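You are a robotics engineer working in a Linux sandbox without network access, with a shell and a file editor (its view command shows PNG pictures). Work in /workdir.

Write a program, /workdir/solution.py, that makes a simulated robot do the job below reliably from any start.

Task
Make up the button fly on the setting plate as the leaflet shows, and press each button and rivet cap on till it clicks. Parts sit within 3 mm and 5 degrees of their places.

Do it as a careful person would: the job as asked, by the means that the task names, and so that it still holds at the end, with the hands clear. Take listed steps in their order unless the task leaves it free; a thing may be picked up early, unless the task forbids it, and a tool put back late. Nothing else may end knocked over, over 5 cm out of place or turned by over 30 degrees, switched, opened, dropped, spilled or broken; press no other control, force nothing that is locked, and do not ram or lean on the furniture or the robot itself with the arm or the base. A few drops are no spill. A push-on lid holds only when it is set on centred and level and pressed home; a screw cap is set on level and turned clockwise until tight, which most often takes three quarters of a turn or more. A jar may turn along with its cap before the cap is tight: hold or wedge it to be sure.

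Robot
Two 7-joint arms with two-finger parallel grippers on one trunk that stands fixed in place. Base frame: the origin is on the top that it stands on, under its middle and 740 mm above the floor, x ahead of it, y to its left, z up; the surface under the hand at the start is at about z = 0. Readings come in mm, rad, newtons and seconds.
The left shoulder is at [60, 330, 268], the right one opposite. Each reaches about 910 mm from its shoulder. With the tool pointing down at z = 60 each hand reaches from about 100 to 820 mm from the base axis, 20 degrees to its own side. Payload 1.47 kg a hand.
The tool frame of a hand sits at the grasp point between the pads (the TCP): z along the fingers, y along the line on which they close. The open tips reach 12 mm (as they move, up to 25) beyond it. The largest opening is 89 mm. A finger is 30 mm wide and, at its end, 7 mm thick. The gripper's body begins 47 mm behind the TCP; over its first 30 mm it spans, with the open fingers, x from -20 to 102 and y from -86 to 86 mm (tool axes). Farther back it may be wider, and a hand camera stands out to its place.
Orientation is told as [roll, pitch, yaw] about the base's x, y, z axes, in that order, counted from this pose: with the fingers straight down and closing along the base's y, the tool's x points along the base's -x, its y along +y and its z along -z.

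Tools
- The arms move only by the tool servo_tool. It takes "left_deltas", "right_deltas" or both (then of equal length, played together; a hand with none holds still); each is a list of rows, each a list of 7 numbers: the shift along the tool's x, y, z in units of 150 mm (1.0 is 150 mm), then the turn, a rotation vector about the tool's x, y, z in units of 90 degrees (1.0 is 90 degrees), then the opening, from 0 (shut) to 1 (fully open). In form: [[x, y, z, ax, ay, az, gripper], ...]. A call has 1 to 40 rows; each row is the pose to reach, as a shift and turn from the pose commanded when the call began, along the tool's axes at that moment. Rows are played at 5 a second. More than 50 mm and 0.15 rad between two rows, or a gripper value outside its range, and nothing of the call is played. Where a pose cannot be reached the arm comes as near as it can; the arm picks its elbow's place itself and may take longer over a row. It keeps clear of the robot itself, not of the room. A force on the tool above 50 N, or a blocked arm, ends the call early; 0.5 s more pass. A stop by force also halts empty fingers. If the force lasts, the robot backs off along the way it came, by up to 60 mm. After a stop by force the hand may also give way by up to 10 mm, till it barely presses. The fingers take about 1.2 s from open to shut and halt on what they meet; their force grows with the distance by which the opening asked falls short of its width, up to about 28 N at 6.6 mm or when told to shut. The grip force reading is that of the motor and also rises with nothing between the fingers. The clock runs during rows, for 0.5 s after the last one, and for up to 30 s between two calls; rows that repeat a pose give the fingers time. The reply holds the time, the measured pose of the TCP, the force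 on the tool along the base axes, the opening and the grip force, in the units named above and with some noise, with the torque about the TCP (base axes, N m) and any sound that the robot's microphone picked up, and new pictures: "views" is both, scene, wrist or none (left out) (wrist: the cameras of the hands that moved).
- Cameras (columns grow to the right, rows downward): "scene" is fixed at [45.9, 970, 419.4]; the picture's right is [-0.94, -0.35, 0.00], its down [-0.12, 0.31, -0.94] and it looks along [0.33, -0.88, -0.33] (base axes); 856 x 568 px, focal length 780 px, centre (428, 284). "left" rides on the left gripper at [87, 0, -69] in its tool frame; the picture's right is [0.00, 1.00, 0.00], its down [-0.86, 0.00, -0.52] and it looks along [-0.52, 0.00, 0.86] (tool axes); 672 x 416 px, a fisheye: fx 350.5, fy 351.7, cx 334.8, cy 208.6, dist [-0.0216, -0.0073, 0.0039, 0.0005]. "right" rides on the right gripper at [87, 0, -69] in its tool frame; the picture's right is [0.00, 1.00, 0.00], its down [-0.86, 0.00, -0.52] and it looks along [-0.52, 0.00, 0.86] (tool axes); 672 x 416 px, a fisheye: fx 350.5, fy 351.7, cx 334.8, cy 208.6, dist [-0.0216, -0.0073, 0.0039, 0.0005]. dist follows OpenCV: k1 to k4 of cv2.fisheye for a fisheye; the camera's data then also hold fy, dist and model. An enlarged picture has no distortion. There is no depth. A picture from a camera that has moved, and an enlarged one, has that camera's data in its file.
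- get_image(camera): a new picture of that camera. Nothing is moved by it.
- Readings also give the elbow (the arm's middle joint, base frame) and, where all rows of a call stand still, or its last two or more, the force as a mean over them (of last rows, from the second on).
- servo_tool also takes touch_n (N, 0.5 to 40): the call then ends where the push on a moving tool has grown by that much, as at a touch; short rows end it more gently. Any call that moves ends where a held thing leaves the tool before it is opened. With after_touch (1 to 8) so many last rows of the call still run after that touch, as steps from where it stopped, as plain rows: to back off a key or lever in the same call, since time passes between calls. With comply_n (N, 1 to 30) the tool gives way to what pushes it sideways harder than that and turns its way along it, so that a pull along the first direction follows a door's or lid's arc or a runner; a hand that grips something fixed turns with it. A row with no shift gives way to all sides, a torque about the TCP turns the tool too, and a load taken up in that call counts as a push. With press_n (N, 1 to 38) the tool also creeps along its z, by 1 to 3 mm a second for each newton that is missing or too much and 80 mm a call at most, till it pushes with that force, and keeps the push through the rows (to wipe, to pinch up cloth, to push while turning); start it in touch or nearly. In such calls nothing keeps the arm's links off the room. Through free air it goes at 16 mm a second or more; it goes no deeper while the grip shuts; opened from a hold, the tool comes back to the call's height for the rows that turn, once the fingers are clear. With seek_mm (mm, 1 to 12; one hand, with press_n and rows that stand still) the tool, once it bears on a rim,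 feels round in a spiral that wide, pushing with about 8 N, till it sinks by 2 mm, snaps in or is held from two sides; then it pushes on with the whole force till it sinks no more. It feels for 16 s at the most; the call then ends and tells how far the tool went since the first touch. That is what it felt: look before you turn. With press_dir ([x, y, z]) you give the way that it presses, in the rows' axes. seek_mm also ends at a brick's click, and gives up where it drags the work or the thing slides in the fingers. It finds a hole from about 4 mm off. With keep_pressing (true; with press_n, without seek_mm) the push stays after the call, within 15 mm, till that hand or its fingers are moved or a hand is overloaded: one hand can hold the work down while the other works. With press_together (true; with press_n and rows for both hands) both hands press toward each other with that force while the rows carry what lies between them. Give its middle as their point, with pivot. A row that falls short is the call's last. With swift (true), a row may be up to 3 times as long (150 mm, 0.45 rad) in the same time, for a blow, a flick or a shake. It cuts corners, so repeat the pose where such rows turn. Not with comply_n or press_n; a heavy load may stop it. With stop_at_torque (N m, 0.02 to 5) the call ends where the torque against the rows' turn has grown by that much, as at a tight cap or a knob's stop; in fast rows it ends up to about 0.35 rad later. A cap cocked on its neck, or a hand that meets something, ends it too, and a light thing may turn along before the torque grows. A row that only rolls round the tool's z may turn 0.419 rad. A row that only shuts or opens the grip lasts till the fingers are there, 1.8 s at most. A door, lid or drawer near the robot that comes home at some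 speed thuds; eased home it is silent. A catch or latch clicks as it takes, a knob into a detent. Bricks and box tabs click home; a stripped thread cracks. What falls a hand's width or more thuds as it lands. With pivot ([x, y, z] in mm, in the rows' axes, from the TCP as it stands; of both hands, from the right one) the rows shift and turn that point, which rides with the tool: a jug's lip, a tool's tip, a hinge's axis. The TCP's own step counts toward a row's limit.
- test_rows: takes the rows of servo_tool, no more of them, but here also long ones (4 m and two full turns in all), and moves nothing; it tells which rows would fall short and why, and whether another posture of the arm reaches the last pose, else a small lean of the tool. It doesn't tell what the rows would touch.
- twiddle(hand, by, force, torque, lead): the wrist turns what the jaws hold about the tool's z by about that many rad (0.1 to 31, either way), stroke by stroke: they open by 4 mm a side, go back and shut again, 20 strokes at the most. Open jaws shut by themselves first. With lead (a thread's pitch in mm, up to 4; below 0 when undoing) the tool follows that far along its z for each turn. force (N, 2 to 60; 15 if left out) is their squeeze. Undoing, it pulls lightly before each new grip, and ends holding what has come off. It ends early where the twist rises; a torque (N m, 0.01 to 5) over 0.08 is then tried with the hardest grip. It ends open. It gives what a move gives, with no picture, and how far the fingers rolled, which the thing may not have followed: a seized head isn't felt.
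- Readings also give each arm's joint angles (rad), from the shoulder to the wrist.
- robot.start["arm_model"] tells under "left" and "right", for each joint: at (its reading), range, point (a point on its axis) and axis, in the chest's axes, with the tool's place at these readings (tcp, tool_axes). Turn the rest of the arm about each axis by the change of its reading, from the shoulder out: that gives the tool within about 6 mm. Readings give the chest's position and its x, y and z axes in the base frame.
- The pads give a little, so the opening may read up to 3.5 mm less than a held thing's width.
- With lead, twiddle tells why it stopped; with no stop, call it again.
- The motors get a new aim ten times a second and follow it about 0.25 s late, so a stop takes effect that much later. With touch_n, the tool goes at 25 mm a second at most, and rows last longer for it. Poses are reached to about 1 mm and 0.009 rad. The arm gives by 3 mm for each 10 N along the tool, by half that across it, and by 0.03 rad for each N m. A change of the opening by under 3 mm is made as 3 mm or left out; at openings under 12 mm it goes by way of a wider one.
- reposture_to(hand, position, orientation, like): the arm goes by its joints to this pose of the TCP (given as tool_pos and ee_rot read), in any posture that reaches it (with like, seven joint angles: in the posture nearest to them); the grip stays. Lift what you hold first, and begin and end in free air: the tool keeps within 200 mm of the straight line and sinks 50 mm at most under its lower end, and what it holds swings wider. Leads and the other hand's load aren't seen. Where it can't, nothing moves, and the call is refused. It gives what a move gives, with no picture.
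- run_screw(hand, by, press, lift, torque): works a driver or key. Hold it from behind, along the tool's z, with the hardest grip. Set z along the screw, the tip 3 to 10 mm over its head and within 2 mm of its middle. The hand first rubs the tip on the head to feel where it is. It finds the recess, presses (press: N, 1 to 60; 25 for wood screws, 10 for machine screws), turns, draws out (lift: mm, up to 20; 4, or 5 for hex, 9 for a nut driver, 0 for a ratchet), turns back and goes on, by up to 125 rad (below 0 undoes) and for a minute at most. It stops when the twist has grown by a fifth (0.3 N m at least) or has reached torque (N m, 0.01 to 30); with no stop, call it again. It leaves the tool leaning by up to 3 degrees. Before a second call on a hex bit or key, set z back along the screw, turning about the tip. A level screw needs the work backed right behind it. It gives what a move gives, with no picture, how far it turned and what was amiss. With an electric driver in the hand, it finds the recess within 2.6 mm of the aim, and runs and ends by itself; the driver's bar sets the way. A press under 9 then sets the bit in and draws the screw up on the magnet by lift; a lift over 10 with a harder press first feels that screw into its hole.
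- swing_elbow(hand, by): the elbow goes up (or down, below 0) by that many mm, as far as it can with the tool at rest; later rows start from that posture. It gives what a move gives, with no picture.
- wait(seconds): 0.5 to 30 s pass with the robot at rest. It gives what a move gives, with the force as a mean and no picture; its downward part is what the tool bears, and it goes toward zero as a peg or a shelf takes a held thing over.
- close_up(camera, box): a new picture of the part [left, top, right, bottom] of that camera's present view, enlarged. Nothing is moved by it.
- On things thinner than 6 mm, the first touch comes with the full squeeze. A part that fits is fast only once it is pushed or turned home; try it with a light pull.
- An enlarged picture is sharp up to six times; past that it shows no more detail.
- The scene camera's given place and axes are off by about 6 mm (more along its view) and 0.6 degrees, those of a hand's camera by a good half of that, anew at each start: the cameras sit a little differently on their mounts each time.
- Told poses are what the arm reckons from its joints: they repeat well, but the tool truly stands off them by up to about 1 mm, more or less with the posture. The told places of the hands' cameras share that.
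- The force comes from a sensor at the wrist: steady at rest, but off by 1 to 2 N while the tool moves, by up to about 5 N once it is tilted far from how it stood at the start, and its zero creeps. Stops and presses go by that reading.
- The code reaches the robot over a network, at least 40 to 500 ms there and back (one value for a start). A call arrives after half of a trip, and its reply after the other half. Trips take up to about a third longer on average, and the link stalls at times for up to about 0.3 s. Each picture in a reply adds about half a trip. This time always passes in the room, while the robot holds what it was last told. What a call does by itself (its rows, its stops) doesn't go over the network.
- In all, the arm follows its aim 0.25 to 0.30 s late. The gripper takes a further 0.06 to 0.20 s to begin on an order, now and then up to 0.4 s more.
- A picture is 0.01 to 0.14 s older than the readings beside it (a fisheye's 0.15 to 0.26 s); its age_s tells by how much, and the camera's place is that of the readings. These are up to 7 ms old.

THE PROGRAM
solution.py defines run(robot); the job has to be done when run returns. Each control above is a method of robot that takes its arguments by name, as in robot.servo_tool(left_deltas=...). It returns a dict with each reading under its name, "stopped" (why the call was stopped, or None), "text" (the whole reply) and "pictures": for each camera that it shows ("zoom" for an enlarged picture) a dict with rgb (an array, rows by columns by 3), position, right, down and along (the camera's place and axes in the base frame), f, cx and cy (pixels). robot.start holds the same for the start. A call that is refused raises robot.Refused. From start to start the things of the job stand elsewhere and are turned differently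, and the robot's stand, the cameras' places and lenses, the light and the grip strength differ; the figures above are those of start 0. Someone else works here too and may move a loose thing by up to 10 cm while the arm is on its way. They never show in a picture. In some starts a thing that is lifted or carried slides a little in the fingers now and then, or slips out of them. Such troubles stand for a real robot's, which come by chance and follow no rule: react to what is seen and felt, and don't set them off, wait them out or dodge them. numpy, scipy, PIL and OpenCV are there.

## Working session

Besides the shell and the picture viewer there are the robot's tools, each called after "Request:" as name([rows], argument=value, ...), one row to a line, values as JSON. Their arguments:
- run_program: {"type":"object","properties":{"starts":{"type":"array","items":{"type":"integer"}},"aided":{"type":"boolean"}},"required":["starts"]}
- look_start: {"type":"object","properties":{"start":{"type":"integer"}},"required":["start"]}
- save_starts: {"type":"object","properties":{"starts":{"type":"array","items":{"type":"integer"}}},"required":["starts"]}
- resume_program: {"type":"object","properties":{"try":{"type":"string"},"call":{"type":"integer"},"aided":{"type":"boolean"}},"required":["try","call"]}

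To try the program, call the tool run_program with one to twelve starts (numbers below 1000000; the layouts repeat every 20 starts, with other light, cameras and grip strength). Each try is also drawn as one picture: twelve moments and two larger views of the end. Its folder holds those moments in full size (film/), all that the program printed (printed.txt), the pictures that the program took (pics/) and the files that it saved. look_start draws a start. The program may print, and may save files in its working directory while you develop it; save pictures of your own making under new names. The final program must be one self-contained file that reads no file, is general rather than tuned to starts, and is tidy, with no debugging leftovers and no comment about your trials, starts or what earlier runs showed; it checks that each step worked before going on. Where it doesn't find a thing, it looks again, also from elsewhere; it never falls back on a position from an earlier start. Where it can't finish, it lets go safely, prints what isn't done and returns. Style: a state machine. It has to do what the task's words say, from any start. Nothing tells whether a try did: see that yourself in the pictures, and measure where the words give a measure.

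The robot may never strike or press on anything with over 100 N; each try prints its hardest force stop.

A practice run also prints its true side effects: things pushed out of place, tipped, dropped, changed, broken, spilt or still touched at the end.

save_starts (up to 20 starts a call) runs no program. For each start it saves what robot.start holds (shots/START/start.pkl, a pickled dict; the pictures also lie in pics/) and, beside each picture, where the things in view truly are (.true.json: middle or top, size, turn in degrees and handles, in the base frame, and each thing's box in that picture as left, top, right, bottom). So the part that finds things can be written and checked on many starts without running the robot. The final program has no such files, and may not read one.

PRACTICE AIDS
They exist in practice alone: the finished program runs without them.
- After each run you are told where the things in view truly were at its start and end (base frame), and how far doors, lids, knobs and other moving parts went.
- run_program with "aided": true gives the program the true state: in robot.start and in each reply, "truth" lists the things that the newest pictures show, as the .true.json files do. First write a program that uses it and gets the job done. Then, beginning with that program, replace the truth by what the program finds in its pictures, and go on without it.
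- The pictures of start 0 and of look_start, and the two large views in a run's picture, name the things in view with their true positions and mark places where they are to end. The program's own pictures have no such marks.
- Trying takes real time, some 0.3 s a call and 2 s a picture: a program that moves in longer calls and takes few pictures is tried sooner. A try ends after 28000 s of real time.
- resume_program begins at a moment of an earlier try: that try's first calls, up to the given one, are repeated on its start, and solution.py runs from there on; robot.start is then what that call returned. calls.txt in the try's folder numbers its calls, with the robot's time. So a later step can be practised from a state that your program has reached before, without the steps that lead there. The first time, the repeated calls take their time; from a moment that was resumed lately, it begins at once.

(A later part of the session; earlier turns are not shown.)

```bash
cd /workdir/dev; cat src/70_job.py; cat src/90_debug.py src/91_survey.py src/92_right.py; cat build.sh ed.py env.py replay.py
```

```text
# --------------------------------------------------------------------------------------------
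# The job
# --------------------------------------------------------------------------------------------

TOUCH = 2.0
PRESS_FORCES = (6, 12, 19, 26, 32, 37, 41, 44)
PRESS_TRAVEL = 3.2  # further down, the fingertips would bear on the denim
SETBACKS_A_SEAT = 14


class Seat:
    """Where a part belongs, in the plate's frame, and the part once it is there."""

    def __init__(self, shape, place, height):
        self.shape, self.place, self.part = shape, shift((*place, height)), None


def leaflet_seats():
    stack = DENIM.thickness + PATCH.thickness
    return ([Seat(TACK, place, -RECESS) for place in ROW]
            + [Seat(POST, place, -RECESS) for place in PAIR]
            + [Seat(DENIM, ROW[0], DENIM.thickness), Seat(PATCH, np.mean(PAIR, axis=0), stack)]
            + [Seat(BUTTON, place, DENIM.thickness) for place in ROW]
            + [Seat(CAP, place, stack) for place in PAIR])


class Job:
    """The state machine. Each state is a method that gives the next state, or raises Setback."""

    def __init__(self, robot):
        self.arms = [Arm(robot, "right"), Arm(robot, "left")]
        self.bench = Bench(np.array([arm.chain.shoulder for arm in self.arms]))
        self.planner = Planner(self.bench, self.arms)
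        self.finder = Finder(self.bench, self.planner)
        self.seats, self.uncalibrated = leaflet_seats(), list(self.arms)
        self.overview = self.seat = self.part = self.grip = self.in_hand = self.target = None
        self.last_seen, self.setbacks = None, collections.Counter()
        self.glances = self.tries = 0

    def run(self):
        state = self.survey
        while state:
            try:
                state = state()
            except (Setback, ValueError, IndexError, TypeError, cv2.error) as setback:
                print(f"{state.__name__}: {setback}")
                state = self._unless_spent(self.recover)

    def _unless_spent(self, state):
        """Count a setback against the seat in work, and go on unless there were too many."""
        self.setbacks[self.seat] += 1
        return state if self.setbacks[self.seat] < SETBACKS_A_SEAT else self.finish

    # ---- getting ready

    def survey(self):
        """Find the plate, the mat and the leaflet from high up."""
        for arm in self.arms:
            arm.move(opening=0)
        for side in (80, 200, -40):
            point = np.array([320.0, side, 0.0])
            arm = self.planner.look_at(point, 490, 10 * DEGREE, arms=self.arms[:1],
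                                       penalty=lambda eyes, _: (point[0] - eyes[:, 0]) / 10)
            self.overview = arm, arm.shot()
            if self.finder.find_furniture(*self.overview):
                return self.calibrate
        raise Setback("the setting plate is not to be seen")

    def calibrate(self):
        """Touch the plate with one hand for its height, then look at the rings all round."""
        arm, plate = self.uncalibrated[0], self.bench.plate
        bare = apply(plate.pose, (PLATE.middle + PLATE.low) / 2 * (1, 1, 0) + finger_reach(0) * UP)
        _, pose, hover = self.planner.lowering(
            arm, shift(bare) @ turn("z", full_turn(24)) @ DOWN, arm.load, 0)
        self.planner.travel(arm, hover)
        if not arm.move((raised(pose, 4), 5), (raised(pose, -5), 0.5), touch=TOUCH):
            raise Setback("the plate is not where it was seen")
        arm.correct(UP * (pose - arm.pose)[2, 3])
        arm.move((hover, 15))
        self.finder.calibrate(arm, sets_frame=arm is self.arms[0])
        self.finder.find_furniture(*self.overview)
        self.uncalibrated.remove(arm)
        self.last_seen = plate.middle
        return self.calibrate if self.uncalibrated else self.search

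    def inspect(self):
        """While the plate is bare, see which recesses hold a pin and put the records right."""
        bench = self.bench
        seats = [seat for seat in self.seats if seat.shape in PINS and (seat.part or seat is self.seat)]
        if not seats or any(part.shape is DENIM for part in bench.fitted):
            return self.search
        places = np.array([(bench.plate.pose @ seat.place)[:3, 3] for seat in seats])
        arm = self.planner.look_at((places.min(axis=0) + places.max(axis=0)) / 2, 210, 25 * DEGREE)
        for seat, place, filled in zip(seats, places, self.finder.inspect(arm, seats)):
            if filled and not seat.part:
                bench.loose = [part for part in bench.loose if length(part.pose[:3, 3] - place) > 8]
                self._fill(seat)
            elif filled is False and seat.part:
                print(f"inspect: a {seat.shape.name} has left its recess")
                bench.fitted.remove(seat.part)
                bench.loose.append(seat.part)
                seat.part = None
        return self.search

    def search(self):
        """Look for all the parts that are still needed and not known."""
        self.finder.search(self.last_seen, self._missing)
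        shape = self._open_seats()[0].shape
        if not any(part.shape is shape for part in self.bench.loose):
            raise Setback(f"no {shape.name} is to be found")
        return self.choose

    def _fill(self, seat):
        seat.part = Part(seat.shape, self.bench.plate.pose @ seat.place)
        self.bench.fitted.append(seat.part)

    def _open_seats(self):
        return [seat for seat in self.seats if seat.part is None]

    def _missing(self):
        needed = collections.Counter(seat.shape for seat in self._open_seats())
        return needed - collections.Counter(part.shape for part in self.bench.loose)

    # ---- taking a part

    def choose(self):
        """Choose the part for the next seat, the arm and the grip. What lies in the way is first."""
        self.seat, self.part, self.glances = self._open_seats()[0], None, 0
        for arm in self.arms:
            arm.clicked = False
        work = Solids(Part(DENIM, raised(self.bench.plate.pose, 9)).blocks())
        parts = ([part for part in self.bench.loose
                  if part.shape in SMALL and work.distance(part.middle) < part.shape.radius + 3]
                 or [part for part in self.bench.loose if part.shape is self.seat.shape])
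        if not parts:
            return self.search
        self.grip = self._best_grip(parts)
        self.part = self.grip.part if self.grip else parts[0]
        return self.approach if self.grip and self.grip.direct else self.study

    def _best_grip(self, parts):
        """The best grip from which a part can be fitted; else the best to set it down with."""
        shape, seat = self.seat.shape, self.bench.plate.pose @ self.seat.place
        for direct in (True, False):
            grips = [self.planner.grip(arm, part, direct) for arm in self.arms for part in parts]
            grips = [grip for grip in grips if grip]
            for grip in grips:
                if direct and grip.part.shape is shape:
                    in_hand = inverse(grip.pose) @ grip.part.pose
                    cost = self.planner.fitting(grip.arm, shape, seat, in_hand, grip.width)[0]
                    grip.direct, grip.cost = np.isfinite(cost), grip.cost + min(cost, 30)
                grip.cost += 4 * grip.arm.parked
            if grips:
                return min(grips, key=lambda grip: grip.cost)
        return None

    def _regrip(self, shows):
        """Choose the grip again, now that the part has been looked at."""
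        if not shows:
            raise Setback(f"the {self.part.shape.name} is no longer where it was")
        self.grip = self._best_grip([self.part])
        if not self.grip:
            raise Setback(f"there is no way to take the {self.part.shape.name}")

    def study(self):
        """Look at a part that can't be fitted as it lies from two sides."""
        self._regrip(self.finder.study(self.part))
        return self.approach

    def approach(self):
        """Hover over the part, look at it again, and settle the grip."""
        grip, part, arm, shape = self.grip, self.part, self.grip.arm, self.part.shape
        self.planner.travel(arm, grip.hover)
        arm.move(opening=opening_for(grip.width), hold=2)
        view = self.finder.look(arm, apply(part.pose, shape.cloud), 12, without=part)
        self._regrip(self.finder.refit(part, view))
        self.glances += 1
        if part.shape is not shape:
            return self.retry
        change = inverse(grip.hover) @ self.grip.hover
        if self.grip.arm is arm and length(change[:3, 3]) < 15 and np.trace(change) > 3.9:
            return self.pick
        if self.glances > 2:
            self.planner.travel(self.grip.arm, self.grip.hover)
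            return self.pick
        return self.approach

    def pick(self):
        """Come down round the part, shut the fingers on it and lift it."""
        grip, part, arm = self.grip, self.part, self.grip.arm
        self.planner.tried.append(grip.pose)
        arm.move((grip.hover, 5), (grip.pose @ shift(-4 * UP), 4), (grip.pose, 1),
                 opening=opening_for(grip.width), touch=3)
        if length((arm.pose - grip.pose)[:3, 3]) > 2:
            raise Setback(f"the fingers met something beside the {part.shape.name}")
        arm.move(opening=0 if part.shape in SMALL else grip.width - 7)
        if not self._holding():
            raise Setback(f"the fingers read {arm.width} mm on the {part.shape.name}")
        miss = (inverse(arm.pose) @ grip.pose)[:3, 3] * (1, 0, 1)  # the pads centre it
        self._carry(shift(miss) @ inverse(grip.pose) @ part.pose)
        self.bench.loose.remove(part)
        self.last_seen, self.tries = part.middle, 0
        self._lift(arm)
        self._confirm_hold()
        return self.carry if grip.direct else self.set_down

    def _holding(self):
        return abs(self.grip.arm.width - self.grip.width) < 1.2 + 0.03 * self.grip.width

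    def _confirm_hold(self):
        if not self._holding():
            raise Setback(f"the {self.part.shape.name} has left the fingers")
        self.last_seen = self.grip.arm.pose[:3, 3]

    def _carry(self, in_hand):
        """Note how the part sits in the hand, or with None that the hand is empty."""
        self.in_hand = in_hand
        held = in_hand is not None
        self.grip.arm.load = apply(in_hand, self.part.shape.cloud) if held else np.zeros((0, 3))

    @staticmethod
    def _lift(arm):
        rise = HOVER - lowest(arm.aim, np.vstack([arm.load, finger_points(arm.width, arm.width)]))
        if rise > 4:
            arm.move((raised(arm.aim, 4), 2), (raised(arm.aim, rise), 10))

    def _let_go(self):
        """Open the fingers round the part, which becomes a loose one again, and lift them."""
        arm, part = self.grip.arm, self.part
        part.pose, part.views = arm.pose @ self.in_hand, []
        self.bench.loose.append(part)
        self._carry(None)
        widest = 2 * part.shape.radius + 3 if part.shape in SMALL else 0
        arm.move(opening=max(opening_for(self.grip.width), widest))
        self._lift(arm)

    def set_down(self):
        """Stand the part on a free spot, to take it again better."""
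        arm, shape = self.grip.arm, self.part.shape
        cost, pose, hover = self.planner.setting_down(arm, shape, self.in_hand)
        if not np.isfinite(cost):
            raise Setback(f"there is no free spot for the {shape.name}")
        self.planner.travel(arm, hover)
        self._confirm_hold()
        arm.move((raised(pose, 4), 5), (raised(pose, -4), 0.6), touch=TOUCH)
        self._let_go()
        if shape in SMALL:
            foot = self.part.middle * (1, 1, 0)
            self.part.pose = shift(foot + UP * self.bench.level_at(foot))
        return self.retry

    def retry(self):
        self.part = None
        return self._unless_spent(self.inspect)

    # ---- fitting it

    def carry(self):
        """Take the part over its seat."""
        arm, shape = self.grip.arm, self.part.shape
        self.target = self.bench.plate.pose @ self.seat.place
        cost, _, hover = self.planner.fitting(arm, shape, self.target, self.in_hand, arm.width)
        if not np.isfinite(cost):
            return self.set_down
        self.planner.travel(arm, hover)
        self._confirm_hold()
        return self.align

    def _fitted_pose(self):
        """The tool's pose, nearest to its present one, that has the part in its seat."""
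        yaw = yaw_of(inverse(self.target) @ self.grip.arm.aim @ self.in_hand)
        if self.part.shape not in SMALL:
            yaw = np.pi * round(yaw / np.pi)
        return self.target @ turn("z", yaw) @ inverse(self.in_hand)

    def align(self):
        """From close over the seat, see both the seat and how the part sits in the fingers."""
        arm, shape = self.grip.arm, self.part.shape
        arm.move((raised(self._fitted_pose(), 20 if shape in SMALL else 48), 8), hold=2)
        self._confirm_hold()
        view = self.finder.look(arm, np.vstack([apply(arm.pose, arm.load),
                                                apply(self.target, shape.cloud)]), 10)
        seen = self.finder.held_in(view, arm, shape, self.in_hand)
        view.screens.blocks += Part(shape, arm.pose @ seen).blocks()
        recess = self.finder.recess_in(view, self.seat) if shape in PINS else None
        self.target = self.target if recess is None else recess
        slid = length(apply(seen, shape.cloud) - arm.load).max()
        if shape in SMALL and slid > 1.5:
            self._carry(seen)
            self._lift(arm)
            return self.set_down
        if shape in SMALL:
            seen[:3, :3] = self.in_hand[:3, :3]
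        self._carry(seen)
        return self.lower

    def lower(self):
        """Come down till the part touches, and judge by the height whether it went in."""
        arm, shape, pose = self.grip.arm, self.part.shape, self._fitted_pose()
        pose = pose @ shift(((0, 0, 0.6, -0.6)[self.tries % 4], 0, 0))
        slow_from, step = (RECESS + 2.5, 0.5) if shape in PINS else (12, 0.8)
        arm.move((raised(pose, 17), 2), (raised(pose, slow_from), 3), (raised(pose, -2.5), step),
                 touch=TOUCH)
        self._confirm_hold()
        gap = (arm.pose - pose)[2, 3]
        if shape in (BUTTON, CAP) and gap < 4.6:
            return self.press
        if gap < (0.7 if shape in PINS else 2.5):
            self._let_go()
            return self.check
        self.tries += 1
        if self.tries % 4 == 0:
            raise Setback(f"the {shape.name} stops {gap:.1f} mm above its seat")
        if shape in PINS and gap > 1.2:  # it stood on the rim, which tells its depth in the hand
            self._carry(shift((0, 0, gap - RECESS)) @ self.in_hand)
        return self.align

    def _push(self):
        """Push harder step by step till it clicks, steering against the arm's give."""
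        arm, start = self.grip.arm, self.grip.arm.pose
        give, drift, lean = 0.35, np.zeros(3), np.zeros(3)  # each for a newton of push
        for force in PRESS_FORCES:
            if arm.clicked or (start - arm.pose)[2, 3] > PRESS_TRAVEL:
                break
            sunk = raised(start, (arm.pose - start)[2, 3])
            aim = nudged(sunk, -force * (give * UP + drift), -force * lean, sunk[:3, 3])
            arm.move((aim, 1), hold=2, loaded=True)
            push = max(arm.force[2], 4)
            way = (arm.pose - aim)[:3, 3]
            give = np.clip(way[2] / push, 0.2, 0.8)
            drift = (way - 0.2 * arm.force) * (1, 1, 0) / (push + 2)
            lean = rotation_between(aim, arm.pose) * (1, 1, 0) / (push + 2)
        arm.move((raised(start, (arm.pose - start)[2, 3] + 0.3), 3), loaded=True)

    def press(self):
        """Press the button or cap home as it is held."""
        self._push()
        self._let_go()
        return self.tick_off if self.grip.arm.clicked else self.press_on_top

    def press_on_top(self):
        """Press with the shut fingertips, for a part that slides between the pads."""
        arm, shape = self.grip.arm, self.part.shape
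        top = (shift(self.target[:3, 3] + (shape.height + finger_reach(0)) * UP)
               @ turn("z", yaw_of(arm.aim @ DOWN)) @ DOWN)
        arm.move(opening=0)
        if arm.move((raised(top, 7), 4), (raised(top, -1.5), 0.5), touch=TOUCH):
            self._push()
        self._lift(arm)
        if not arm.clicked:
            raise Setback(f"the {shape.name} did not click")
        return self.tick_off

    def check(self):
        """See that the part sits in its seat."""
        if self.finder.inspect(self.grip.arm, [self.seat], self.part)[0]:
            return self.tick_off
        print(f"check: the {self.part.shape.name} does not sit right")
        return self.retry

    def tick_off(self):
        self.bench.loose.remove(self.part)
        self._fill(self.seat)
        self.part, seats = None, self._open_seats()
        if not seats:
            return self.finish
        return self.inspect if seats[0].shape is DENIM else self.choose

    # ---- when something went wrong, and the end

    def recover(self):
        """Lift the hands clear, and forget what is no longer sure."""
        for arm in self.arms:
            arm.rest()
        fast = self.part and self.part.shape in (BUTTON, CAP) and any(a.clicked for a in self.arms)
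        if self.in_hand is not None:
            if fast:
                self._let_go()
            elif self._holding():
                self._lift(self.grip.arm)
                return self.set_down
            else:
                self._carry(None)
                self.last_seen = (self.last_seen + self.grip.arm.pose[:3, 3]) / 2
        for arm in self.arms:
            if arm.width > arm.opening + 1:
                arm.move(opening=min(arm.width + 8, FULL_OPENING))
            self._lift(arm)
        if fast:
            return self.tick_off
        if self.part in self.bench.loose:
            self.bench.loose.remove(self.part)
            self.last_seen = self.part.middle
        self.part = None
        return self.survey if self.uncalibrated else self.inspect

    def finish(self):
        """Put down what is still held, take the hands away, and tell what is left undone."""
        with contextlib.suppress(Setback):
            if self.in_hand is not None:
                arm = self.grip.arm
                arm.move((raised(arm.aim, -min(lowest(arm.aim, arm.load) + 3, 150)), 4), touch=TOUCH)
                self._let_go()
        for arm in self.arms:
            with contextlib.suppress(Setback):
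                self._lift(arm)
                self.planner.park(arm)
        undone = collections.Counter(seat.shape.name for seat in self._open_seats())
        print("Not fitted: " + ", ".join(f"{count} x {name}" for name, count in undone.items())
              if undone else "The button fly is made up.")


def run(robot):
    Job(robot).run()


# ---------------- development only ----------------
import pickle, time, traceback
np.set_printoptions(suppress=True, precision=2, linewidth=250)
_S = {'job': None, 'n': 0, 'clock': 0, 't0': time.time()}
def _log(*a):
    with open('log.txt', 'a') as f: print('%6.1f' % _S['clock'], *a, file=f)
def _plain(x):
    if isinstance(x, View): return ('View', x.n)
    if isinstance(x, (Turned, Flat)): return ('Shape', x.name)
    if isinstance(x, Block): return ('Block', x.to_own, x.half, x.rounding)
    if isinstance(x, Part): return ('Part', x.shape.name, x.pose, [v.n for v in x.views])
    if isinstance(x, Match): return ('Match', x.shape.name, x.pose, x.share, x.evidence)
    if isinstance(x, Seat): return ('Seat', x.shape.name, x.place)
    if isinstance(x, Arm): return ('Arm', {k: v for k, v in vars(x).items() if k not in ('robot', 'chain', 'lens')})
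    if isinstance(x, (list, tuple)): return [_plain(y) for y in x]
    if isinstance(x, dict) or callable(x) or np.size(x) > 9999: return None
    return x
def _short(x):
    if isinstance(x, View): return 'v%d' % x.n
    if isinstance(x, (Turned, Flat)): return x.name
    if isinstance(x, Seat): return 'seat'
    if isinstance(x, Arm): return x.side
    if isinstance(x, Grip): return 'grip(%s %s direct=%s w=%s cost=%.1f lean=%.0f inhand=%s)' % (x.arm.side, _short(x.part), x.direct, x.width, x.cost, tilt_of(x.pose @ DOWN) / DEGREE, _short(inverse(x.pose) @ x.part.pose))
    if isinstance(x, (Part, Match)): return '%s%s/%.0f' % (x.shape.name, apply(x.pose, x.shape.middle), tilt_of(x.pose) / DEGREE) + (' s=%.2f e=%.0f' % (x.share, x.evidence) if isinstance(x, Match) else '')
    if isinstance(x, (list, tuple)): return '[' + ' '.join(_short(y) for y in x) + ']'
    if isinstance(x, np.ndarray) and x.shape == (4, 4): return '%s z%s' % (x[:3, 3], np.array2string(x[:3, 2], precision=3))
    if isinstance(x, dict) or callable(x) or np.size(x) > 99: return '.'
    return str(x)
def _trace(cls, name):
    raw = cls.__dict__[name]; static = isinstance(raw, staticmethod); f = getattr(cls, name)
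    def g(*a, **k):
        args = a if static else a[1:]
        b = _S['job'].bench
        rec = [name, _plain(args), {key: _plain(v) for key, v in vars(b).items()}]
        text = _short(args); t = time.time()
        r = f(*a, **k)
        _log('    ', name, text, '->', _short(r), '(%.1fs)' % (time.time() - t))
        with open('events.pkl', 'ab') as o: pickle.dump(rec + [None if isinstance(r, Grip) else _plain(r)], o)
        return r
    setattr(cls, name, staticmethod(g) if static else g)
for _n in ('identify', 'identify_flat', 'recess_in', 'held_in', 'is_seated', 'refit', 'find_furniture', '_scan', '_new_spots'): _trace(Finder, _n)
_trace(Job, '_best_grip')
_vi = View.__init__
def _view_init(self, picture, camera, screens):
    _vi(self, picture, camera, screens); _S['n'] += 1; self.n = _S['n']
    with open('views.pkl', 'ab') as o: pickle.dump((self.n, {k: v for k, v in picture.items() if k != 'rgb'}, camera, _plain(screens.blocks)), o)
View.__init__ = _view_init
_ac = Arm._call
def _call(self, control, **k):
    try: r = _ac(self, control, **k)
    except Setback as e: _log('        REFUSED', self.side, self.joints, np.array(k.get('like', 0)), np.array(k.get('position', 0)), e); raise
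    _S['calls'] = _S.get('calls', 0) + 1
    if 'clock' in r and self.side + '_tool_pos' in r:
        _S['clock'] = r['clock']; s = self.side + '_'
        _log('        #%d' % _S['calls'], control[:6], self.side, np.array(r[s + 'tool_pos']) + self.bias, 'rot', r[s + 'ee_rot'], 'F', r[s + 'contact_force'], 'w', r[s + 'width'], (r['stopped'] or '')[:110],
             *[l for l in r['text'].splitlines() if 'heard' in l], *(['q', np.array(r[s + 'joint angles']), 'dq %.2f' % abs(np.array(k['like']) - r[s + 'joint angles']).max()] if 'like' in k else []))
    return r
Arm._call = _call
_am = Arm.move
def _move(self, *legs, **k):
    if legs and (k.get('touch') or k.get('loaded')): _log('          aim', legs[-1][0][:3, 3], Rotation.from_matrix((legs[-1][0] @ DOWN)[:3, :3]).as_euler('xyz').round(3).tolist())
    return _am(self, *legs, **k)
Arm.move = _move
_ls = least_squares
def least_squares(f, x, **k):
    s = _ls(f, x, **k); _log('     BA', s.x, 'rms %.3f max %.2f n %d' % (np.sqrt((s.fun ** 2).mean() * 1.5), abs(s.fun).max(), len(s.fun))); return s
def _state(name):
    f = getattr(Job, name)
    def g(self):
        _log(name.upper(), 'real %.0f' % (time.time() - _S['t0']))
        try: return f(self)
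        except Setback as e: _log('  SETBACK', name, e); raise
        except Exception: _log(traceback.format_exc()); raise
    g.__name__ = name; setattr(Job, name, g)
for _n in [n for n in vars(Job) if not n.startswith('_') and n != 'run']: _state(_n)
def run(robot):
    _S['job'] = job = Job(robot)
    pickle.dump({k: v for k, v in robot.start.items()}, open('start.pkl', 'wb'))
    job.run()
    print('clock %.0f real %.0f views %d' % (_S['clock'], time.time() - _S['t0'], _S['n']))
def _stop(self):
    for p in self.bench.loose: _log('FOUND', _short(p))
    print(len(self.bench.loose), 'found; missing', [(s.name, n) for s, n in self._missing().items()])
Job.choose = _stop
SETBACKS_A_STEP = 1
# dev: only stand up the fallen parts
def choose(self):
    _log('CHOOSE-TILTED')
    self.part, self.glances = None, 0
    todo = [p for p in self.bench.loose if p.shape in SMALL and (tilt_of(p.pose) > 0.1 or not p.views)]
    if not todo: return self.finish
    part = todo[-1]; self.seat = next(s for s in self.seats if s.shape is part.shape)
    self.part = part
    if not part.views:
        self._regrip(self.finder.study(part))
        if tilt_of(part.pose) < 0.1: print('stood', part.shape.name)
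        return self.choose
    print('tilted', _short(part))
    return self.study
Job.choose = choose
def carry(self): return self.set_down
def inspect(self): return self.search
Job.carry = carry; Job.inspect = inspect; SETBACKS_A_SEAT = 6
#!/bin/bash
# usage: build.sh [debug files...]  (no args = final build)
cd /workdir/dev/src
cat 00_head.py 10_shapes.py 20_vision.py 30_bench.py 40_arm.py 50_plan.py 60_find.py 70_job.py "$@" > /workdir/solution.py
python -m py_compile /workdir/solution.py && wc -l /workdir/solution.py
def sub(f,a,b):
    p='/workdir/dev/src/'+f; s=open(p).read(); assert s.count(a)==1,(f,a,s.count(a)); open(p,'w').write(s.replace(a,b))
def between(f,a,b,new):
    "replace from the start of a up to (not including) b"
    p='/workdir/dev/src/'+f; s=open(p).read(); assert s.count(a)==1,(f,a,s.count(a)); i=s.index(a); j=s.index(b,i+1) if b else len(s); open(p,'w').write(s[:i]+new+s[j:])
import sys,pickle,time,glob,json,os; sys.path.insert(0,'/workdir/dev')
for f in sorted(glob.glob('/workdir/dev/src/[0-7]*.py')): exec(compile(open(f).read(),f,'exec'))
from pic import load; from mont import mont; from truth import things
np.set_printoptions(suppress=True,precision=2,linewidth=200)
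class No:
    blocks=[]
    def hide(s,e,p): return np.zeros(p.shape[:-1],bool)
def paint(im,v,shape,pose,col=(0,255,0)):
    P,t,w=shape.outline(pose,v.eye)
    for u in v.pixels(P[v.sees(P)]): cv2.circle(im,tuple((u*16).astype(int).tolist()),14,col,-1,16,4)
    return im
def draw(v,shape,pose,size=280):
    im=paint(v.rgb[:,:,::-1].copy(),v,shape,pose)
    return cv2.getRectSubPix(im,(size,size),tuple(v.pixels(apply(pose,shape.middle)))) if size else im
NAMES={'button tack':TACK,'rivet post':POST,'jeans button':BUTTON,'rivet cap':CAP,'leather patch':PATCH,'denim fly piece':DENIM}
def corner(s):
    p=[t for t in things(s) if t['name']=='leather patch'][0]['centre']; return np.array([p[0]-94,p[1]+271.4,21])
exec(open('/workdir/dev/env.py').read())
SH={s.name:s for s in (*SMALL,PLATE,DENIM,PATCH,MAT,LEAFLET)}
def loadall(p):
    out=[]
    with open(p,'rb') as f:
        while True:
            try: out.append(pickle.load(f))
            except EOFError: return out
class Run:
    def __init__(s,d):
        s.d=d=glob.glob('/workdir/runs/'+d)[0]; s.start=int(d.split('start')[1].split('_')[0]); s.V={v[0]:v for v in loadall(d+'/views.pkl')}; s.E=loadall(d+'/events.pkl')
        s.pics=[(f[:-5],json.load(open(f))) for f in sorted(glob.glob(d+'/pics/*.json')) if 'true' not in f]
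    def file(s,n):
        m=s.V[n][1]; key=lambda j:np.r_[j['position'],j['f'],j['cx'],j['cy'],100*np.array(j['along'])]
        return min(s.pics,key=lambda p:abs(key(p[1])-key(m)).sum())[0]
    @functools.lru_cache(maxsize=6)
    def view(s,n):
        _,m,cam,scr=s.V[n]; d=dict(m); d['rgb']=cv2.imread(s.file(n)+'.png')[:,:,::-1].copy()
        v=View(d,cam,Solids(s.obj(scr))); v.rgb=d['rgb']; v.n=n; v.picture=d; return v
    def obj(s,x):
        if isinstance(x,list): return [s.obj(y) for y in x]
        if not isinstance(x,tuple): return x
        k=x[0]
        if k=='View': return s.view(x[1])
        if k=='Shape': return SH[x[1]]
        if k=='Block': b=Block.__new__(Block); b.to_own,b.half,b.rounding=x[1:]; return b
        if k=='Part': p=Part(SH[x[1]],x[2]); p.vn=x[3]; return p
        if k=='Match': return Match(SH[x[1]],*x[2:])
        if k=='Seat': q=Seat(SH[x[1]],(0,0),0); q.place=x[2]; return q
        if k=='Arm': a=Arm.__new__(Arm); vars(a).update(x[1]); return a
    def bench(s,e):
        b=Bench(np.array([[60,330,268],[60,-330,268.]])); vars(b).update({k:s.obj(v) for k,v in e[2].items() if k not in('fixed','bounds','stand')}); return b
    def events(s,name): return [e for e in s.E if e[0]==name]
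    def truth(s,point):
        t=min([t for t in things(s.start) if t['name'] in NAMES],key=lambda t:length((np.array(t['centre'])-point)[:2]))
        return t,length((np.array(t['centre'])-point)[:2])
def short(m): return 'None' if m is None else '%s%s/%.0f s=%.2f e=%.0f'%(m.shape.name,apply(m.pose,m.shape.middle).round(1),tilt_of(m.pose)/DEGREE,m.share,m.evidence)
def label(im,t,y=14): cv2.putText(im,t,(2,y),0,0.45,(0,0,0),3,16); cv2.putText(im,t,(2,y),0,0.45,(0,255,255),1,16); return im
def tile(im,t,S=480):
    s=S/max(im.shape); im=cv2.resize(im,None,fx=s,fy=s,interpolation=cv2.INTER_AREA)
    c=np.zeros((S,S,3),np.uint8); c[:im.shape[0],:im.shape[1]]=im[:S,:S]; return label(c,t)
```

```bash
cd /workdir/dev; cp -r src src_010b; ls; ls ../runs; echo; cat t_fing.py; echo ------; cat t_h.py; echo -----; cat t_leaf.py; echo ----; cat t_low.py; echo ---; cat t_hall.py
```

```text
ba.py
base.py
build.sh
cal4.pkl
e1.py
e2.py
e3.py
ed.py
env.py
kin.py
m1.png
m2.png
m3.png
mont.py
obs.pkl
pic.py
prof.py
replay.py
sph.py
src
src_007
src_008
src_010b
t_fing.py
t_flat.py
t_furn.py
t_h.py
t_hall.py
t_hand.py
t_ids.py
t_leaf.py
t_low.py
t_mat.py
t_plan.py
t_prof.py
t_rect.py
t_ref.py
t_ref2.py
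t_reid.py
t_ring.py
t_route.py
t_sd.py
t_seat.py
t_small.py
t_spots.py
t_v.py
t_x.py
truth.py
002_start0
003_start2
004_start2
005_start2
006_start2
006_start6
007_start1
007_start2
007_start7
008_start10
008_start11
008_start14
008_start15
008_start16
008_start18
008_start19
008_start2
008_start4
008_start6
008_start7
008_start9
009_start0
010_start22
010_start25
010_start26
010_start27
010_start28
010_start29
010_start30
010_start31
010_start33
010_start34
010_start35
010_start36

exec(open('/workdir/dev/replay.py').read())
# measure the finger outline in held-pin views, in the calibrated tool frame on the plane x=15
rows=[]
for d in sorted(glob.glob('/workdir/runs/010_start*'))+sorted(glob.glob('/workdir/runs/007_start*')):
    R=Run(d.split('/')[-1]); done=collections.Counter()
    for e in R.events('held_in'):
        if e[1][2][1] not in('tack','rivet post'): continue
        side=e[1][1][1]['side']; done[side]+=1
        if done[side]>2: continue
        v,arm,sh,ih=R.obj(e[1]); w=View(v.picture,arm.mount,Solids([])); tip=finger_reach(arm.width); g=arm.width/2
        def edge(p,n,half=3):
            t=spread(half,0.05); c=w.sample((np.array(p)+t[:,None]*np.array(n))[None],1.0)[0,:,0]; return t[1:-1][(c[2:]-c[:-2]).argmax()]
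        ys=np.array([[edge((15,s*(g+7),tip-b),(0,s,0)) for b in (3,8,13,18)] for s in(1,-1)])
        y=((ys[0]-ys[1])/2); z=[edge((15,y[0]+s*(g+5.8),tip),(0,0,1),4) for s in(1,-1)]
        print(d[-7:],side[0],'y',y,'half',ys.mean(0),'z',np.array(z),arm.width)
        if done[side]==1: rows.append(np.r_[y,ys.mean(0),z])
print(np.mean(rows,0),np.std(rows,0),len(rows))
------
# usage: t_h.py run:n,n ...  crops round the held part: expected (red) and fitted (green)
exec(open('/workdir/dev/replay.py').read())
out=[]
for a in sys.argv[1:]:
    d,ns=a.split(':'); R=Run(d)
    for n in map(int,ns.split(',')):
        e=[e for e in R.events('held_in') if e[1][0][1]==n][0]; v,arm,sh,ih=R.obj(e[1])
        res=Finder.held_in(v,arm,sh,ih) if os.environ.get('NEW') else e[3]
        c=apply(arm.pose@ih,sh.middle); half=int((sh.radius+7)/v.grain(c)); u=tuple(v.pixels(c))
        im=v.rgb[:,:,::-1].copy(); im=(255*(im/255.)**0.6).astype(np.uint8); raw=cv2.getRectSubPix(im,(2*half,)*2,u)
        paint(im,v,sh,arm.pose@ih,(0,0,255)); paint(im,v,sh,arm.pose@res)
        t=lambda i,s:label(cv2.resize(i,(400,400),interpolation=cv2.INTER_CUBIC),s)
        out+=[t(raw,'%s v%d'%(d,n)),t(cv2.getRectSubPix(im,(2*half,)*2,u),'%s t%.0f'%((res-ih)[:3,3].round(1),np.degrees(res[0,2])))]
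cv2.imwrite('/workdir/dev/m1.png',mont(out,4))
-----
exec(open('/workdir/dev/replay.py').read())
out=[]
for d in sorted(sum((glob.glob('/workdir/runs/%s'%a) for a in sys.argv[1:]),[])):
    R=Run(d.split('/')[-1]); b=R.bench(R.E[-1]); c=b.plate.pose
    if os.environ.get('NEW'):
        e=R.events('find_furniture')[-1]; arm=R.obj(e[1][0]); v=R.view(1); v.camera=shift(arm.bias)@e[1][1][1]@arm.mount; v.eye=v.camera[:3,3]
        arm.view=lambda *a:v; t0=time.time(); ok=Finder(b,None).find_furniture(arm,None); print(ok,'%.1fs'%(time.time()-t0),end=' ')
    print(d[-11:],'mat',(b.mat.pose-c)[:3,3]-(-6,-73,-12),'leaflet',(b.leaflet.pose-c)[:3,3],'%.1f'%np.degrees(yaw_of(b.leaflet.pose)))
    v=R.view(1); im=v.rgb[:,:,::-1].copy(); v.screens=No(); paint(im,v,LEAFLET,b.leaflet.pose); out.append(label(cv2.resize(im,None,fx=.6,fy=.6,interpolation=cv2.INTER_AREA),d[-7:]))
cv2.imwrite('/workdir/dev/m1.png',mont(out[-12:],4))
----
import re,sys,glob,numpy as np
f=lambda s:np.array([float(x) for x in re.findall(r'-?\d+\.?\d*',s)])
for d in sorted(glob.glob('/workdir/runs/%s_start*'%sys.argv[1])):
    L=open(d+'/log.txt').read().split('\n'); st=''; out=[]
    for i,l in enumerate(L):
        m=re.match(r'\s*[\d.]+ ([A-Z_]+) real',l)
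        if m:
            st=m[1]
            if st=='CARRY': out.append('|')
        if ' held_in ' in l:
            a,b=l.split('->'); v=re.search(r'\[v(\d+) (\w)\w+ ([a-z ]+) \[',a); A=f(a.split('[',2)[2]); B=f(b)
            h=(v,A,B)
        if st=='LOWER' and ' aim ' in l:
            a=f(l.split('aim')[1]); p=f(L[i+1].split('[')[1]); v,A,B=h
            if v[3] in('tack','rivet post') or len(sys.argv)>2: out.append('v%s%s%s dx%.1f t%.0f g%.1f'%(v[1],v[2].upper(),v[3][-4],B[0]-A[0],np.degrees(B[3]),p[2]-a[2]-2.5))
    print(d[-7:],' '.join(out))
---
import re,sys,glob,numpy as np
f=lambda s:np.array([float(x) for x in re.findall(r'-?\d+\.?\d*',s)])
for d in sorted(glob.glob('/workdir/runs/%s_start*'%sys.argv[1])):
    L=open(d+'/log.txt').read().split('\n'); st=''; out=[]
    for i,l in enumerate(L):
        m=re.match(r'\s*[\d.]+ ([A-Z_]+) real',l)
        if m:
            st=m[1]
            if st=='PRESS_ON_TOP': out.append('TOP')
        if ' held_in ' in l:
            a,b=l.split('->'); v=re.search(r'\[v(\d+) (\w)\w+ ([a-z ]+) \[',a); A=f(a.split('[',2)[2]); B=f(b); pin=v[3] in('tack','rivet post')
            if not pin: out.append('| v%s%s%s (%.1f %.1f %.1f)t%.0f'%(v[1],v[2].upper(),v[3].split()[-1][0],*(B-np.r_[A,0])[:3],np.degrees(B[3])))
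        if st=='LOWER' and ' aim ' in l and not pin:
            a=f(l.split('aim')[1]); p=f(L[i+1].split('[')[1]); out.append('g%.1f'%(p[2]-a[2]-2.5))
        if 'heard' in l: out.append('%s@%.0f'%(l.split('heard:')[1].split()[0],f(L[i-2].split(' F ')[-1])[2]))
    print(d[-7:],' '.join(out))
```

```bash
cd /workdir/runs; d=$(ls -d 010_start22*); ls $d; head -90 $d/log.txt | cut -c1-220
```

```text
calls.txt
events.pkl
film
film.png
log.txt
pics
printed.txt
solution.py
start.pkl
views.pkl
   0.0 SURVEY real 0
   2.2         #1 servo_ right [ 336.3 -200.9  346. ] rot [-0.002, 0.0, 0.002] F [0.0, -0.1, 0.0] w 0.0 
   4.3         #2 servo_ left [372.5 120.7 341.2] rot [0.0, 0.0, 0.0] F [0.0, 0.1, 0.1] w 0.0 
   6.9         #3 repost left [500.7 486.6 398.1] rot [0.096, -0.033, 1.094] F [-0.2, 0.6, -0.3] w 0.0  q [ 0.78  0.08 -1.13  1.5  -0.02  1.64 -2.4 ] dq 0.09
  12.0         #4 repost right [336.   79.1 394. ] rot [-0.002, 0.245, -3.136] F [-0.1, -0.3, -0.1] w 0.0  q [ 0.91 -0.04  0.16  1.65 -0.21  1.41  1.09] dq 0.17
  13.1         #5 wait right [336.1  78.9 394.1] rot [-0.002, 0.245, -3.136] F [0.0, -0.2, -0.1] w 0.0 
  13.1      find_furniture [right [. [336.1  78.9 394.1] z[ 0.24   0.    -0.971] [ 0.91 -0.04  0.16  1.66 -0.21  1.41  1.09] 0.0]] -> True (1.7s)
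  13.1 CALIBRATE real 14
  16.0         #7 repost right [238.8 104.6  74.9] rot [0.0, 0.0, 2.62] F [0.0, 0.1, -0.1] w 0.0  q [ 1.16  0.23  0.02  2.23 -0.01  0.67  1.71] dq 0.02
  16.0           aim [238.62 104.54  40.74] [0.0, 0.0, 2.618]
  20.3         #8 servo_ right [238.6 104.8  44.8] rot [-0.002, 0.0, 2.621] F [-0.3, -0.1, 0.4] w 0.0 stopped in row 18 (right hand): the force on the tool changed by as much as was asked; the commanded pose now 
  21.4         #9 servo_ right [238.7  104.1   75.74] rot [0.0, 0.001, 2.611] F [0.2, -0.2, -0.1] w 0.0 
  23.1         #10 repost right [262.1  175.6  151.94] rot [0.001, 0.159, 2.096] F [-0.1, 0.1, -0.3] w 0.0  q [ 1.24  0.4   0.    1.73 -0.13  1.13  2.35] dq 0.00
  24.1         #11 wait right [262.1  175.8  151.74] rot [0.0, 0.157, 2.096] F [-0.2, 0.1, 0.0] w 0.0 
  26.8         #13 repost right [282.6   48.2  257.64] rot [-0.002, 0.159, 3.138] F [0.0, 0.3, 0.2] w 0.0  q [ 1.09 -0.18  0.02  2.17 -0.16  1.08  1.18] dq 0.02
  27.9         #14 wait right [282.9   48.3  257.34] rot [-0.002, 0.159, 3.136] F [0.1, 0.0, 0.0] w 0.0 
  30.2         #16 repost right [264.   143.3  151.64] rot [-0.003, 0.153, -2.098] F [-0.1, 0.0, -0.1] w 0.0  q [ 1.11  0.14  0.06  2.15 -0.04  0.7   0.15] dq 0.06
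  31.3         #17 wait right [263.8  142.1  151.54] rot [-0.003, 0.153, -2.1] F [-0.2, 0.0, -0.1] w 0.0 
  34.0         #19 repost right [265.3  256.4  257.24] rot [-0.001, 0.159, -0.785] F [0.4, 0.1, -0.7] w 0.0  q [ 1.14  0.47  0.06  1.35  0.13  1.26 -1.2 ] dq 0.06
  35.1         #20 wait right [265.3  256.2  257.44] rot [0.002, 0.161, -0.785] F [-0.1, 0.0, 0.0] w 0.0 
  37.6         #22 repost right [290.8  165.1  151.44] rot [0.001, 0.157, 0.265] F [0.0, 0.3, -0.3] w 0.0  q [ 1.04  0.41  0.06  1.72  0.1   1.13 -2.36] dq 0.06
  38.7         #23 wait right [290.7  165.2  151.54] rot [0.0, 0.157, 0.264] F [-0.1, 0.2, -0.2] w 0.0 
  38.7      BA [ 2.21  1.05 -1.72 -0.74 -0.33 -0.74 -1.35 -5.4  -0.32] rms 0.115 max 0.38 n 108
  38.7      find_furniture [right [. [336.1  78.9 394.1] z[ 0.24   0.    -0.971] [ 0.91 -0.04  0.16  1.66 -0.21  1.41  1.09] 0.0]] -> True (0.9s)
  38.7 CALIBRATE real 46
  43.0         #25 repost right [ 527.7  -301.2   398.84] rot [-0.094, -0.039, -0.756] F [0.3, -0.4, -0.1] w 0.0  q [ 1.17  0.08 -1.12  1.5  -0.02  1.64 -2.33] dq 0.10
  45.4         #26 repost left [237.2  98.7  74.2] rot [0.0, 0.0, -0.004] F [0.6, 0.6, -0.6] w 0.0  q [ 0.92 -0.31 -0.01  2.86 -0.    0.59 -2.23] dq 0.01
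  45.4           aim [237.18  99.2   40.74] [0.0, 0.0, 0.0]
  49.4         #27 servo_ left [237.6  98.4  45.5] rot [0.002, 0.0, 0.0] F [0.3, 0.5, 0.6] w 0.0 stopped in row 17 (left hand): the force on the tool changed by as much as was asked; the commanded pose now l
  51.3         #28 servo_ left [237.1   99.8   74.74] rot [0.002, 0.0, 0.0] F [0.5, 0.7, -0.6] w 0.0 
  52.8         #29 repost left [289.6  160.   152.34] rot [-0.004, 0.157, 0.262] F [0.5, 0.1, -0.4] w 0.0  q [ 0.57 -0.46 -0.02  2.69  0.13  1.02 -2.4 ] dq 0.02
  53.9         #30 wait left [289.4  159.9  152.44] rot [0.0, 0.157, 0.262] F [0.5, 0.0, -0.5] w 0.0 
  56.3         #32 repost left [265.7   36.8  258.74] rot [0.003, 0.154, 1.043] F [0.5, 0.6, -0.6] w 0.0  q [ 0.86 -0.44  0.01  2.4   0.17  1.15 -1.29] dq 0.01
  57.4         #33 wait left [266.7   36.8  258.54] rot [0.003, 0.156, 1.043] F [0.3, 0.5, -0.7] w 0.0 
  59.9         #35 repost left [248.   175.8  165.04] rot [0.002, 0.004, 2.358] F [0.2, 0.2, -0.6] w 0.0  q [ 0.69 -0.78 -0.    2.87  0.    1.05 -0.1 ] dq 0.01
  61.0         #36 wait left [248.   175.4  165.34] rot [0.002, 0.002, 2.355] F [0.3, 0.2, -0.5] w 0.0 
  63.4         #38 repost left [278.5  246.9  258.54] rot [0.001, 0.154, -2.615] F [0.4, 0.4, -0.2] w 0.0  q [ 0.5  -0.98 -0.01  2.71 -0.14  1.33  1.05] dq 0.01
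  64.5         #39 wait left [278.6  246.7  258.24] rot [0.001, 0.154, -2.618] F [0.3, 0.4, -0.2] w 0.0 
  67.0         #41 repost left [267.6  134.4  152.14] rot [0.0, 0.161, -1.833] F [0.2, 0.5, -0.3] w 0.0  q [ 0.8  -0.48  0.05  2.71 -0.13  1.    2.23] dq 0.05
  68.1         #42 wait left [267.6  134.7  152.24] rot [0.0, 0.159, -1.833] F [0.4, 0.6, -0.3] w 0.0 
  68.1      BA [-8.37  5.44  2.08 -0.05  0.28 -0.27  0.38  0.23 -1.54] rms 0.103 max 0.28 n 99
  68.1      find_furniture [right [. [336.1  78.9 394.1] z[ 0.24   0.    -0.971] [ 0.91 -0.04  0.16  1.66 -0.21  1.41  1.09] 0.0]] -> True (1.8s)
  68.1 SEARCH real 85
  70.8         #44 repost left [254.22 139.57 236.04] rot [0.004, 0.314, -2.355] F [0.3, 0.7, -0.3] w 0.0  q [ 0.97 -0.67  0.05  2.62 -0.29  1.28  1.89] dq 0.06
  71.9         #45 wait left [254.32 139.57 235.74] rot [0.002, 0.316, -2.353] F [0.4, 0.7, -0.3] w 0.0 
  71.9      identify_flat [leather patch [414.83 -49.96  10.  ] v15] -> leather patch[409.99 -41.46  24.  ]/0 s=0.76 e=62 (0.2s)
  71.9      _new_spots [v14 .] -> [[259.6   -0.74  14.  ] [390.58  65.06  14.  ] [ 324.26 -101.12   14.  ] [325.61  27.22  14.  ] [196.42  -2.04  14.  ] [231.05 120.8   26.  ] [230.85 161.6   26.  ] [230.98 134.08  26.  
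  71.9      identify [[259.6   -0.74  14.  ] [v16] brass] -> button[259.89  -0.69  14.3 ]/0 s=0.93 e=77 (2.5s)
  71.9      identify [[390.58  65.06  14.  ] [v17] copper] -> rivet post[391.32  62.69  16.  ]/0 s=0.82 e=20 (1.9s)
  71.9      identify [[ 324.26 -101.12   14.  ] [v18] brass] -> button[323.76 -99.24  14.3 ]/0 s=0.85 e=74 (1.1s)
  71.9      identify [[325.61  27.22  14.  ] [v19] copper] -> rivet post[326.06  23.85  16.  ]/0 s=0.80 e=21 (1.6s)
  71.9      identify [[196.42  -2.04  14.  ] [v20] steel] -> tack[194.8  -5.9  15. ]/0 s=0.83 e=30 (2.1s)
  71.9      identify [[231.05 120.8   26.  ] [v21] steel] -> tack[235.   115.25  26.28]/148 s=0.48 e=-1 (1.0s)
  71.9      identify [[230.85 161.6   26.  ] [v21] steel] -> tack[233.64 154.54  27.24]/88 s=0.52 e=4 (1.5s)
  71.9      identify [[230.98 134.08  26.  ] [v21] steel] -> tack[234.58 138.86  26.26]/99 s=0.43 e=3 (1.6s)
  71.9      identify [[229.33  84.73  26.  ] [v21] steel] -> tack[230.17  91.14  28.31]/76 s=0.37 e=-3 (1.1s)
  71.9      identify [[155.51 287.23   5.  ] [v22] steel] -> tack[157.57 288.3    7.9 ]/66 s=0.37 e=-2 (3.4s)
  71.9      identify [[201.9 259.2  26. ] [v22] steel] -> tack[200.63 256.66  25.65]/105 s=0.53 e=4 (2.0s)
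  71.9      _scan [left .] -> [v14 [[0.4761129390588191 tack[235.   115.25  26.28]/148] [0.5237167650018479 tack[233.64 154.54  27.24]/88] [0.4298943788598159 tack[234.58 138.86  26.26]/99] [0.373137217305538 tack[230.17
  83.5         #55 repost left [360.12 267.77 224.64] rot [0.0, 0.312, -1.831] F [-0.5, 0.6, -0.3] w 0.0  q [ 0.42 -0.54  0.    2.56 -0.33  1.19  1.87] dq 0.00
  84.6         #56 wait left [360.02 267.37 224.84] rot [0.0, 0.314, -1.833] F [-0.3, 0.7, -0.4] w 0.0 
  84.6      _new_spots [v23 .] -> [[395.83 376.35  14.  ] [396.02 336.88  14.  ] [395.64 415.82  14.  ] [395.22 297.41  14.  ] [367.93 430.49  14.  ] [373.21 360.45  14.  ] [416.63 358.69  14.  ] [378.48 291.4   14.  ] [
  84.6      identify [[395.83 376.35  14.  ] [v24] steel] -> tack[400.12 374.16  12.69]/125 s=0.37 e=-8 (0.6s)
  84.6      identify [[396.02 336.88  14.  ] [v25] steel] -> tack[395.99 331.74  13.17]/131 s=0.38 e=-7 (0.6s)
  84.6      identify [[395.64 415.82  14.  ] [v24] steel] -> tack[392.27 418.37  13.07]/129 s=0.39 e=-7 (0.9s)
  84.6      identify [[395.22 297.41  14.  ] [v26] steel] -> tack[392.52 299.56  13.3 ]/132 s=0.36 e=-8 (1.2s)
  84.6      identify [[367.93 430.49  14.  ] [v27] brass] -> button[375.15 421.45  17.91]/78 s=0.39 e=-17 (2.2s)
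  84.6      identify [[373.21 360.45  14.  ] [v24] steel] -> tack[370.16 366.22  14.61]/95 s=0.44 e=-3 (1.5s)
  84.6      _scan [left .] -> [v23 [[0.3652638654196356 tack[400.12 374.16  12.69]/125] [0.3810221907414294 tack[395.99 331.74  13.17]/131] [0.3864450851657767 tack[392.27 418.37  13.07]/129] [0.3620421836316019 tack[392
  89.7         #62 repost left [179.62  27.57 225.04] rot [-0.002, 0.314, -1.834] F [0.1, 0.8, 0.1] w 0.0  q [ 1.28 -0.26  0.02  2.3  -0.15  1.38  2.66] dq 0.02
  90.8         #63 wait left [179.72  27.57 224.94] rot [0.0, 0.314, -1.834] F [0.2, 0.9, -0.3] w 0.0 
  90.8      _new_spots [v28 .] -> [[ 323.61 -144.28   14.  ] [ 360.25 -170.74   14.  ] [171.51  87.87  14.  ] [205.67 -38.27  14.  ] [194.24  81.07  14.  ] [230.21 117.2   26.  ] [229.06 159.81  26.  ] [231.24 101.1   26
  90.8      identify [[ 323.61 -144.28   14.  ] [v29] steel] -> tack[ 326.   -148.48   15.  ]/0 s=0.83 e=36 (0.6s)
  90.8      identify [[ 360.25 -170.74   14.  ] [v29] copper] -> rivet cap[ 360.92 -172.53   12.5 ]/0 s=0.76 e=27 (5.9s)
  90.8      identify [[171.51  87.87  14.  ] [v30] brass] -> button[171.21  87.35  14.3 ]/0 s=0.89 e=72 (3.5s)
  90.8      identify [[205.67 -38.27  14.  ] [v31] steel] -> tack[206.9 -40.8  15. ]/0 s=0.81 e=20 (1.0s)
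  90.8      identify [[194.24  81.07  14.  ] [v30] steel] -> tack[185.73  89.07  26.76]/90 s=0.35 e=-9 (2.2s)
  90.8      identify [[230.21 117.2   26.  ] [v32] steel] -> tack[233.67 115.28  24.9 ]/127 s=0.38 e=-6 (1.3s)
  90.8      identify [[229.06 159.81  26.  ] [v33] steel] -> tack[231.59 154.17  27.  ]/0 s=0.31 e=-18 (1.6s)
  90.8      identify [[231.24 101.1   26.  ] [v32] steel] -> tack[230.04  93.77  28.17]/77 s=0.26 e=-11 (1.0s)
  90.8      identify [[229.43  83.1   26.  ] [v34] steel] -> tack[228.41  75.59  26.43]/97 s=0.45 e=1 (1.1s)
  90.8      identify [[231.02 146.56  26.  ] [v32] steel] -> tack[228.59 145.62  26.44]/97 s=0.53 e=7 (1.2s)
  90.8      _scan [left .] -> [v28 [[0.35457517815029116 tack[185.73  89.07  26.76]/90] [0.37540135420799103 tack[233.67 115.28  24.9 ]/127] [0.30901973698923735 tack[231.59 154.17  27.  ]/0] [0.2640977330473192 tack[230
  90.8         REFUSED left [ 1.28 -0.26  0.02  2.3  -0.15  1.38  2.66] [ 1.52  0.2   0.    1.81 -0.29  1.3   2.14] [ 147.39 -158.26  224.66] reposture_to was refused: it found no way there; nothing moved
  99.3         #71 repost left [225.02 147.97 130.44] rot [0.0, -0.054, -1.83] F [0.6, 0.4, -0.2] w 0.0  q [ 0.8  -0.73  0.    2.95  0.06  0.89  2.07] dq 0.00
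 100.4         #72 wait left [224.92 147.77 130.34] rot [-0.002, -0.053, -1.831] F [0.6, 0.5, -0.2] w 0.0 
 100.4      identify [[228.59 145.62  26.44] [v32 v35] steel [-0.99  0.   -0.12]] -> tack[228.4  147.97  26.88]/92 s=0.43 e=-2 (2.8s)
 100.4      refit [tack[228.59 145.62  26.44]/97 v35 0.62] -> False (2.8s)
 103.5         #74 repost left [188.12 250.47 156.04] rot [0.001, -0.349, -2.355] F [0.8, 0.1, -1.0] w 0.0  q [ 0.11 -1.08  0.01  3.01  0.28  1.44  0.83] dq 0.01
 104.6         #75 wait left [188.32 250.17 156.34] rot [0.0, -0.348, -2.354] F [0.4, 0.0, -0.8] w 0.0 
```

```bash
cd /workdir/dev; python t_leaf.py '010*'
```

```text
010_start22 mat [ 4.81  1.58 -0.  ] leaflet [ 171.76 -111.77  -19.  ] 1.2
010_start25 mat [ 2.32  1.64 -0.  ] leaflet [ 168.3  -113.29  -19.  ] 1.0
010_start26 mat [ 2.91  1.98 -0.  ] leaflet [179.07 -83.6  -19.  ] -1.6
010_start27 mat [ 2.05  4.47 -0.  ] leaflet [179.1  -72.05 -19.  ] -0.0
010_start28 mat [ 0.76  2.83 -0.  ] leaflet [176.12 -43.37 -19.  ] -1.5
010_start29 mat [-0.4   1.25  0.  ] leaflet [145.26 -16.75 -19.  ] 0.9
010_start30 mat [2.69 1.89 0.  ] leaflet [183.2  -18.89 -19.  ] -0.1
010_start31 mat [-1.15  1.95 -0.01] leaflet [168.17  14.48 -19.  ] -0.4
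010_start33 mat [ 1.72 -1.86  0.  ] leaflet [ 173.71 -106.44  -19.  ] 0.9
010_start34 mat [ 2.02  1.73 -0.  ] leaflet [164.4  -40.78 -19.  ] 0.1
010_start35 mat [-0.07  2.   -0.  ] leaflet [181.53 -45.83 -19.  ] 1.6
010_start36 mat [0.63 1.55 0.  ] leaflet [170.73 -91.06 -19.  ] 0.2
```

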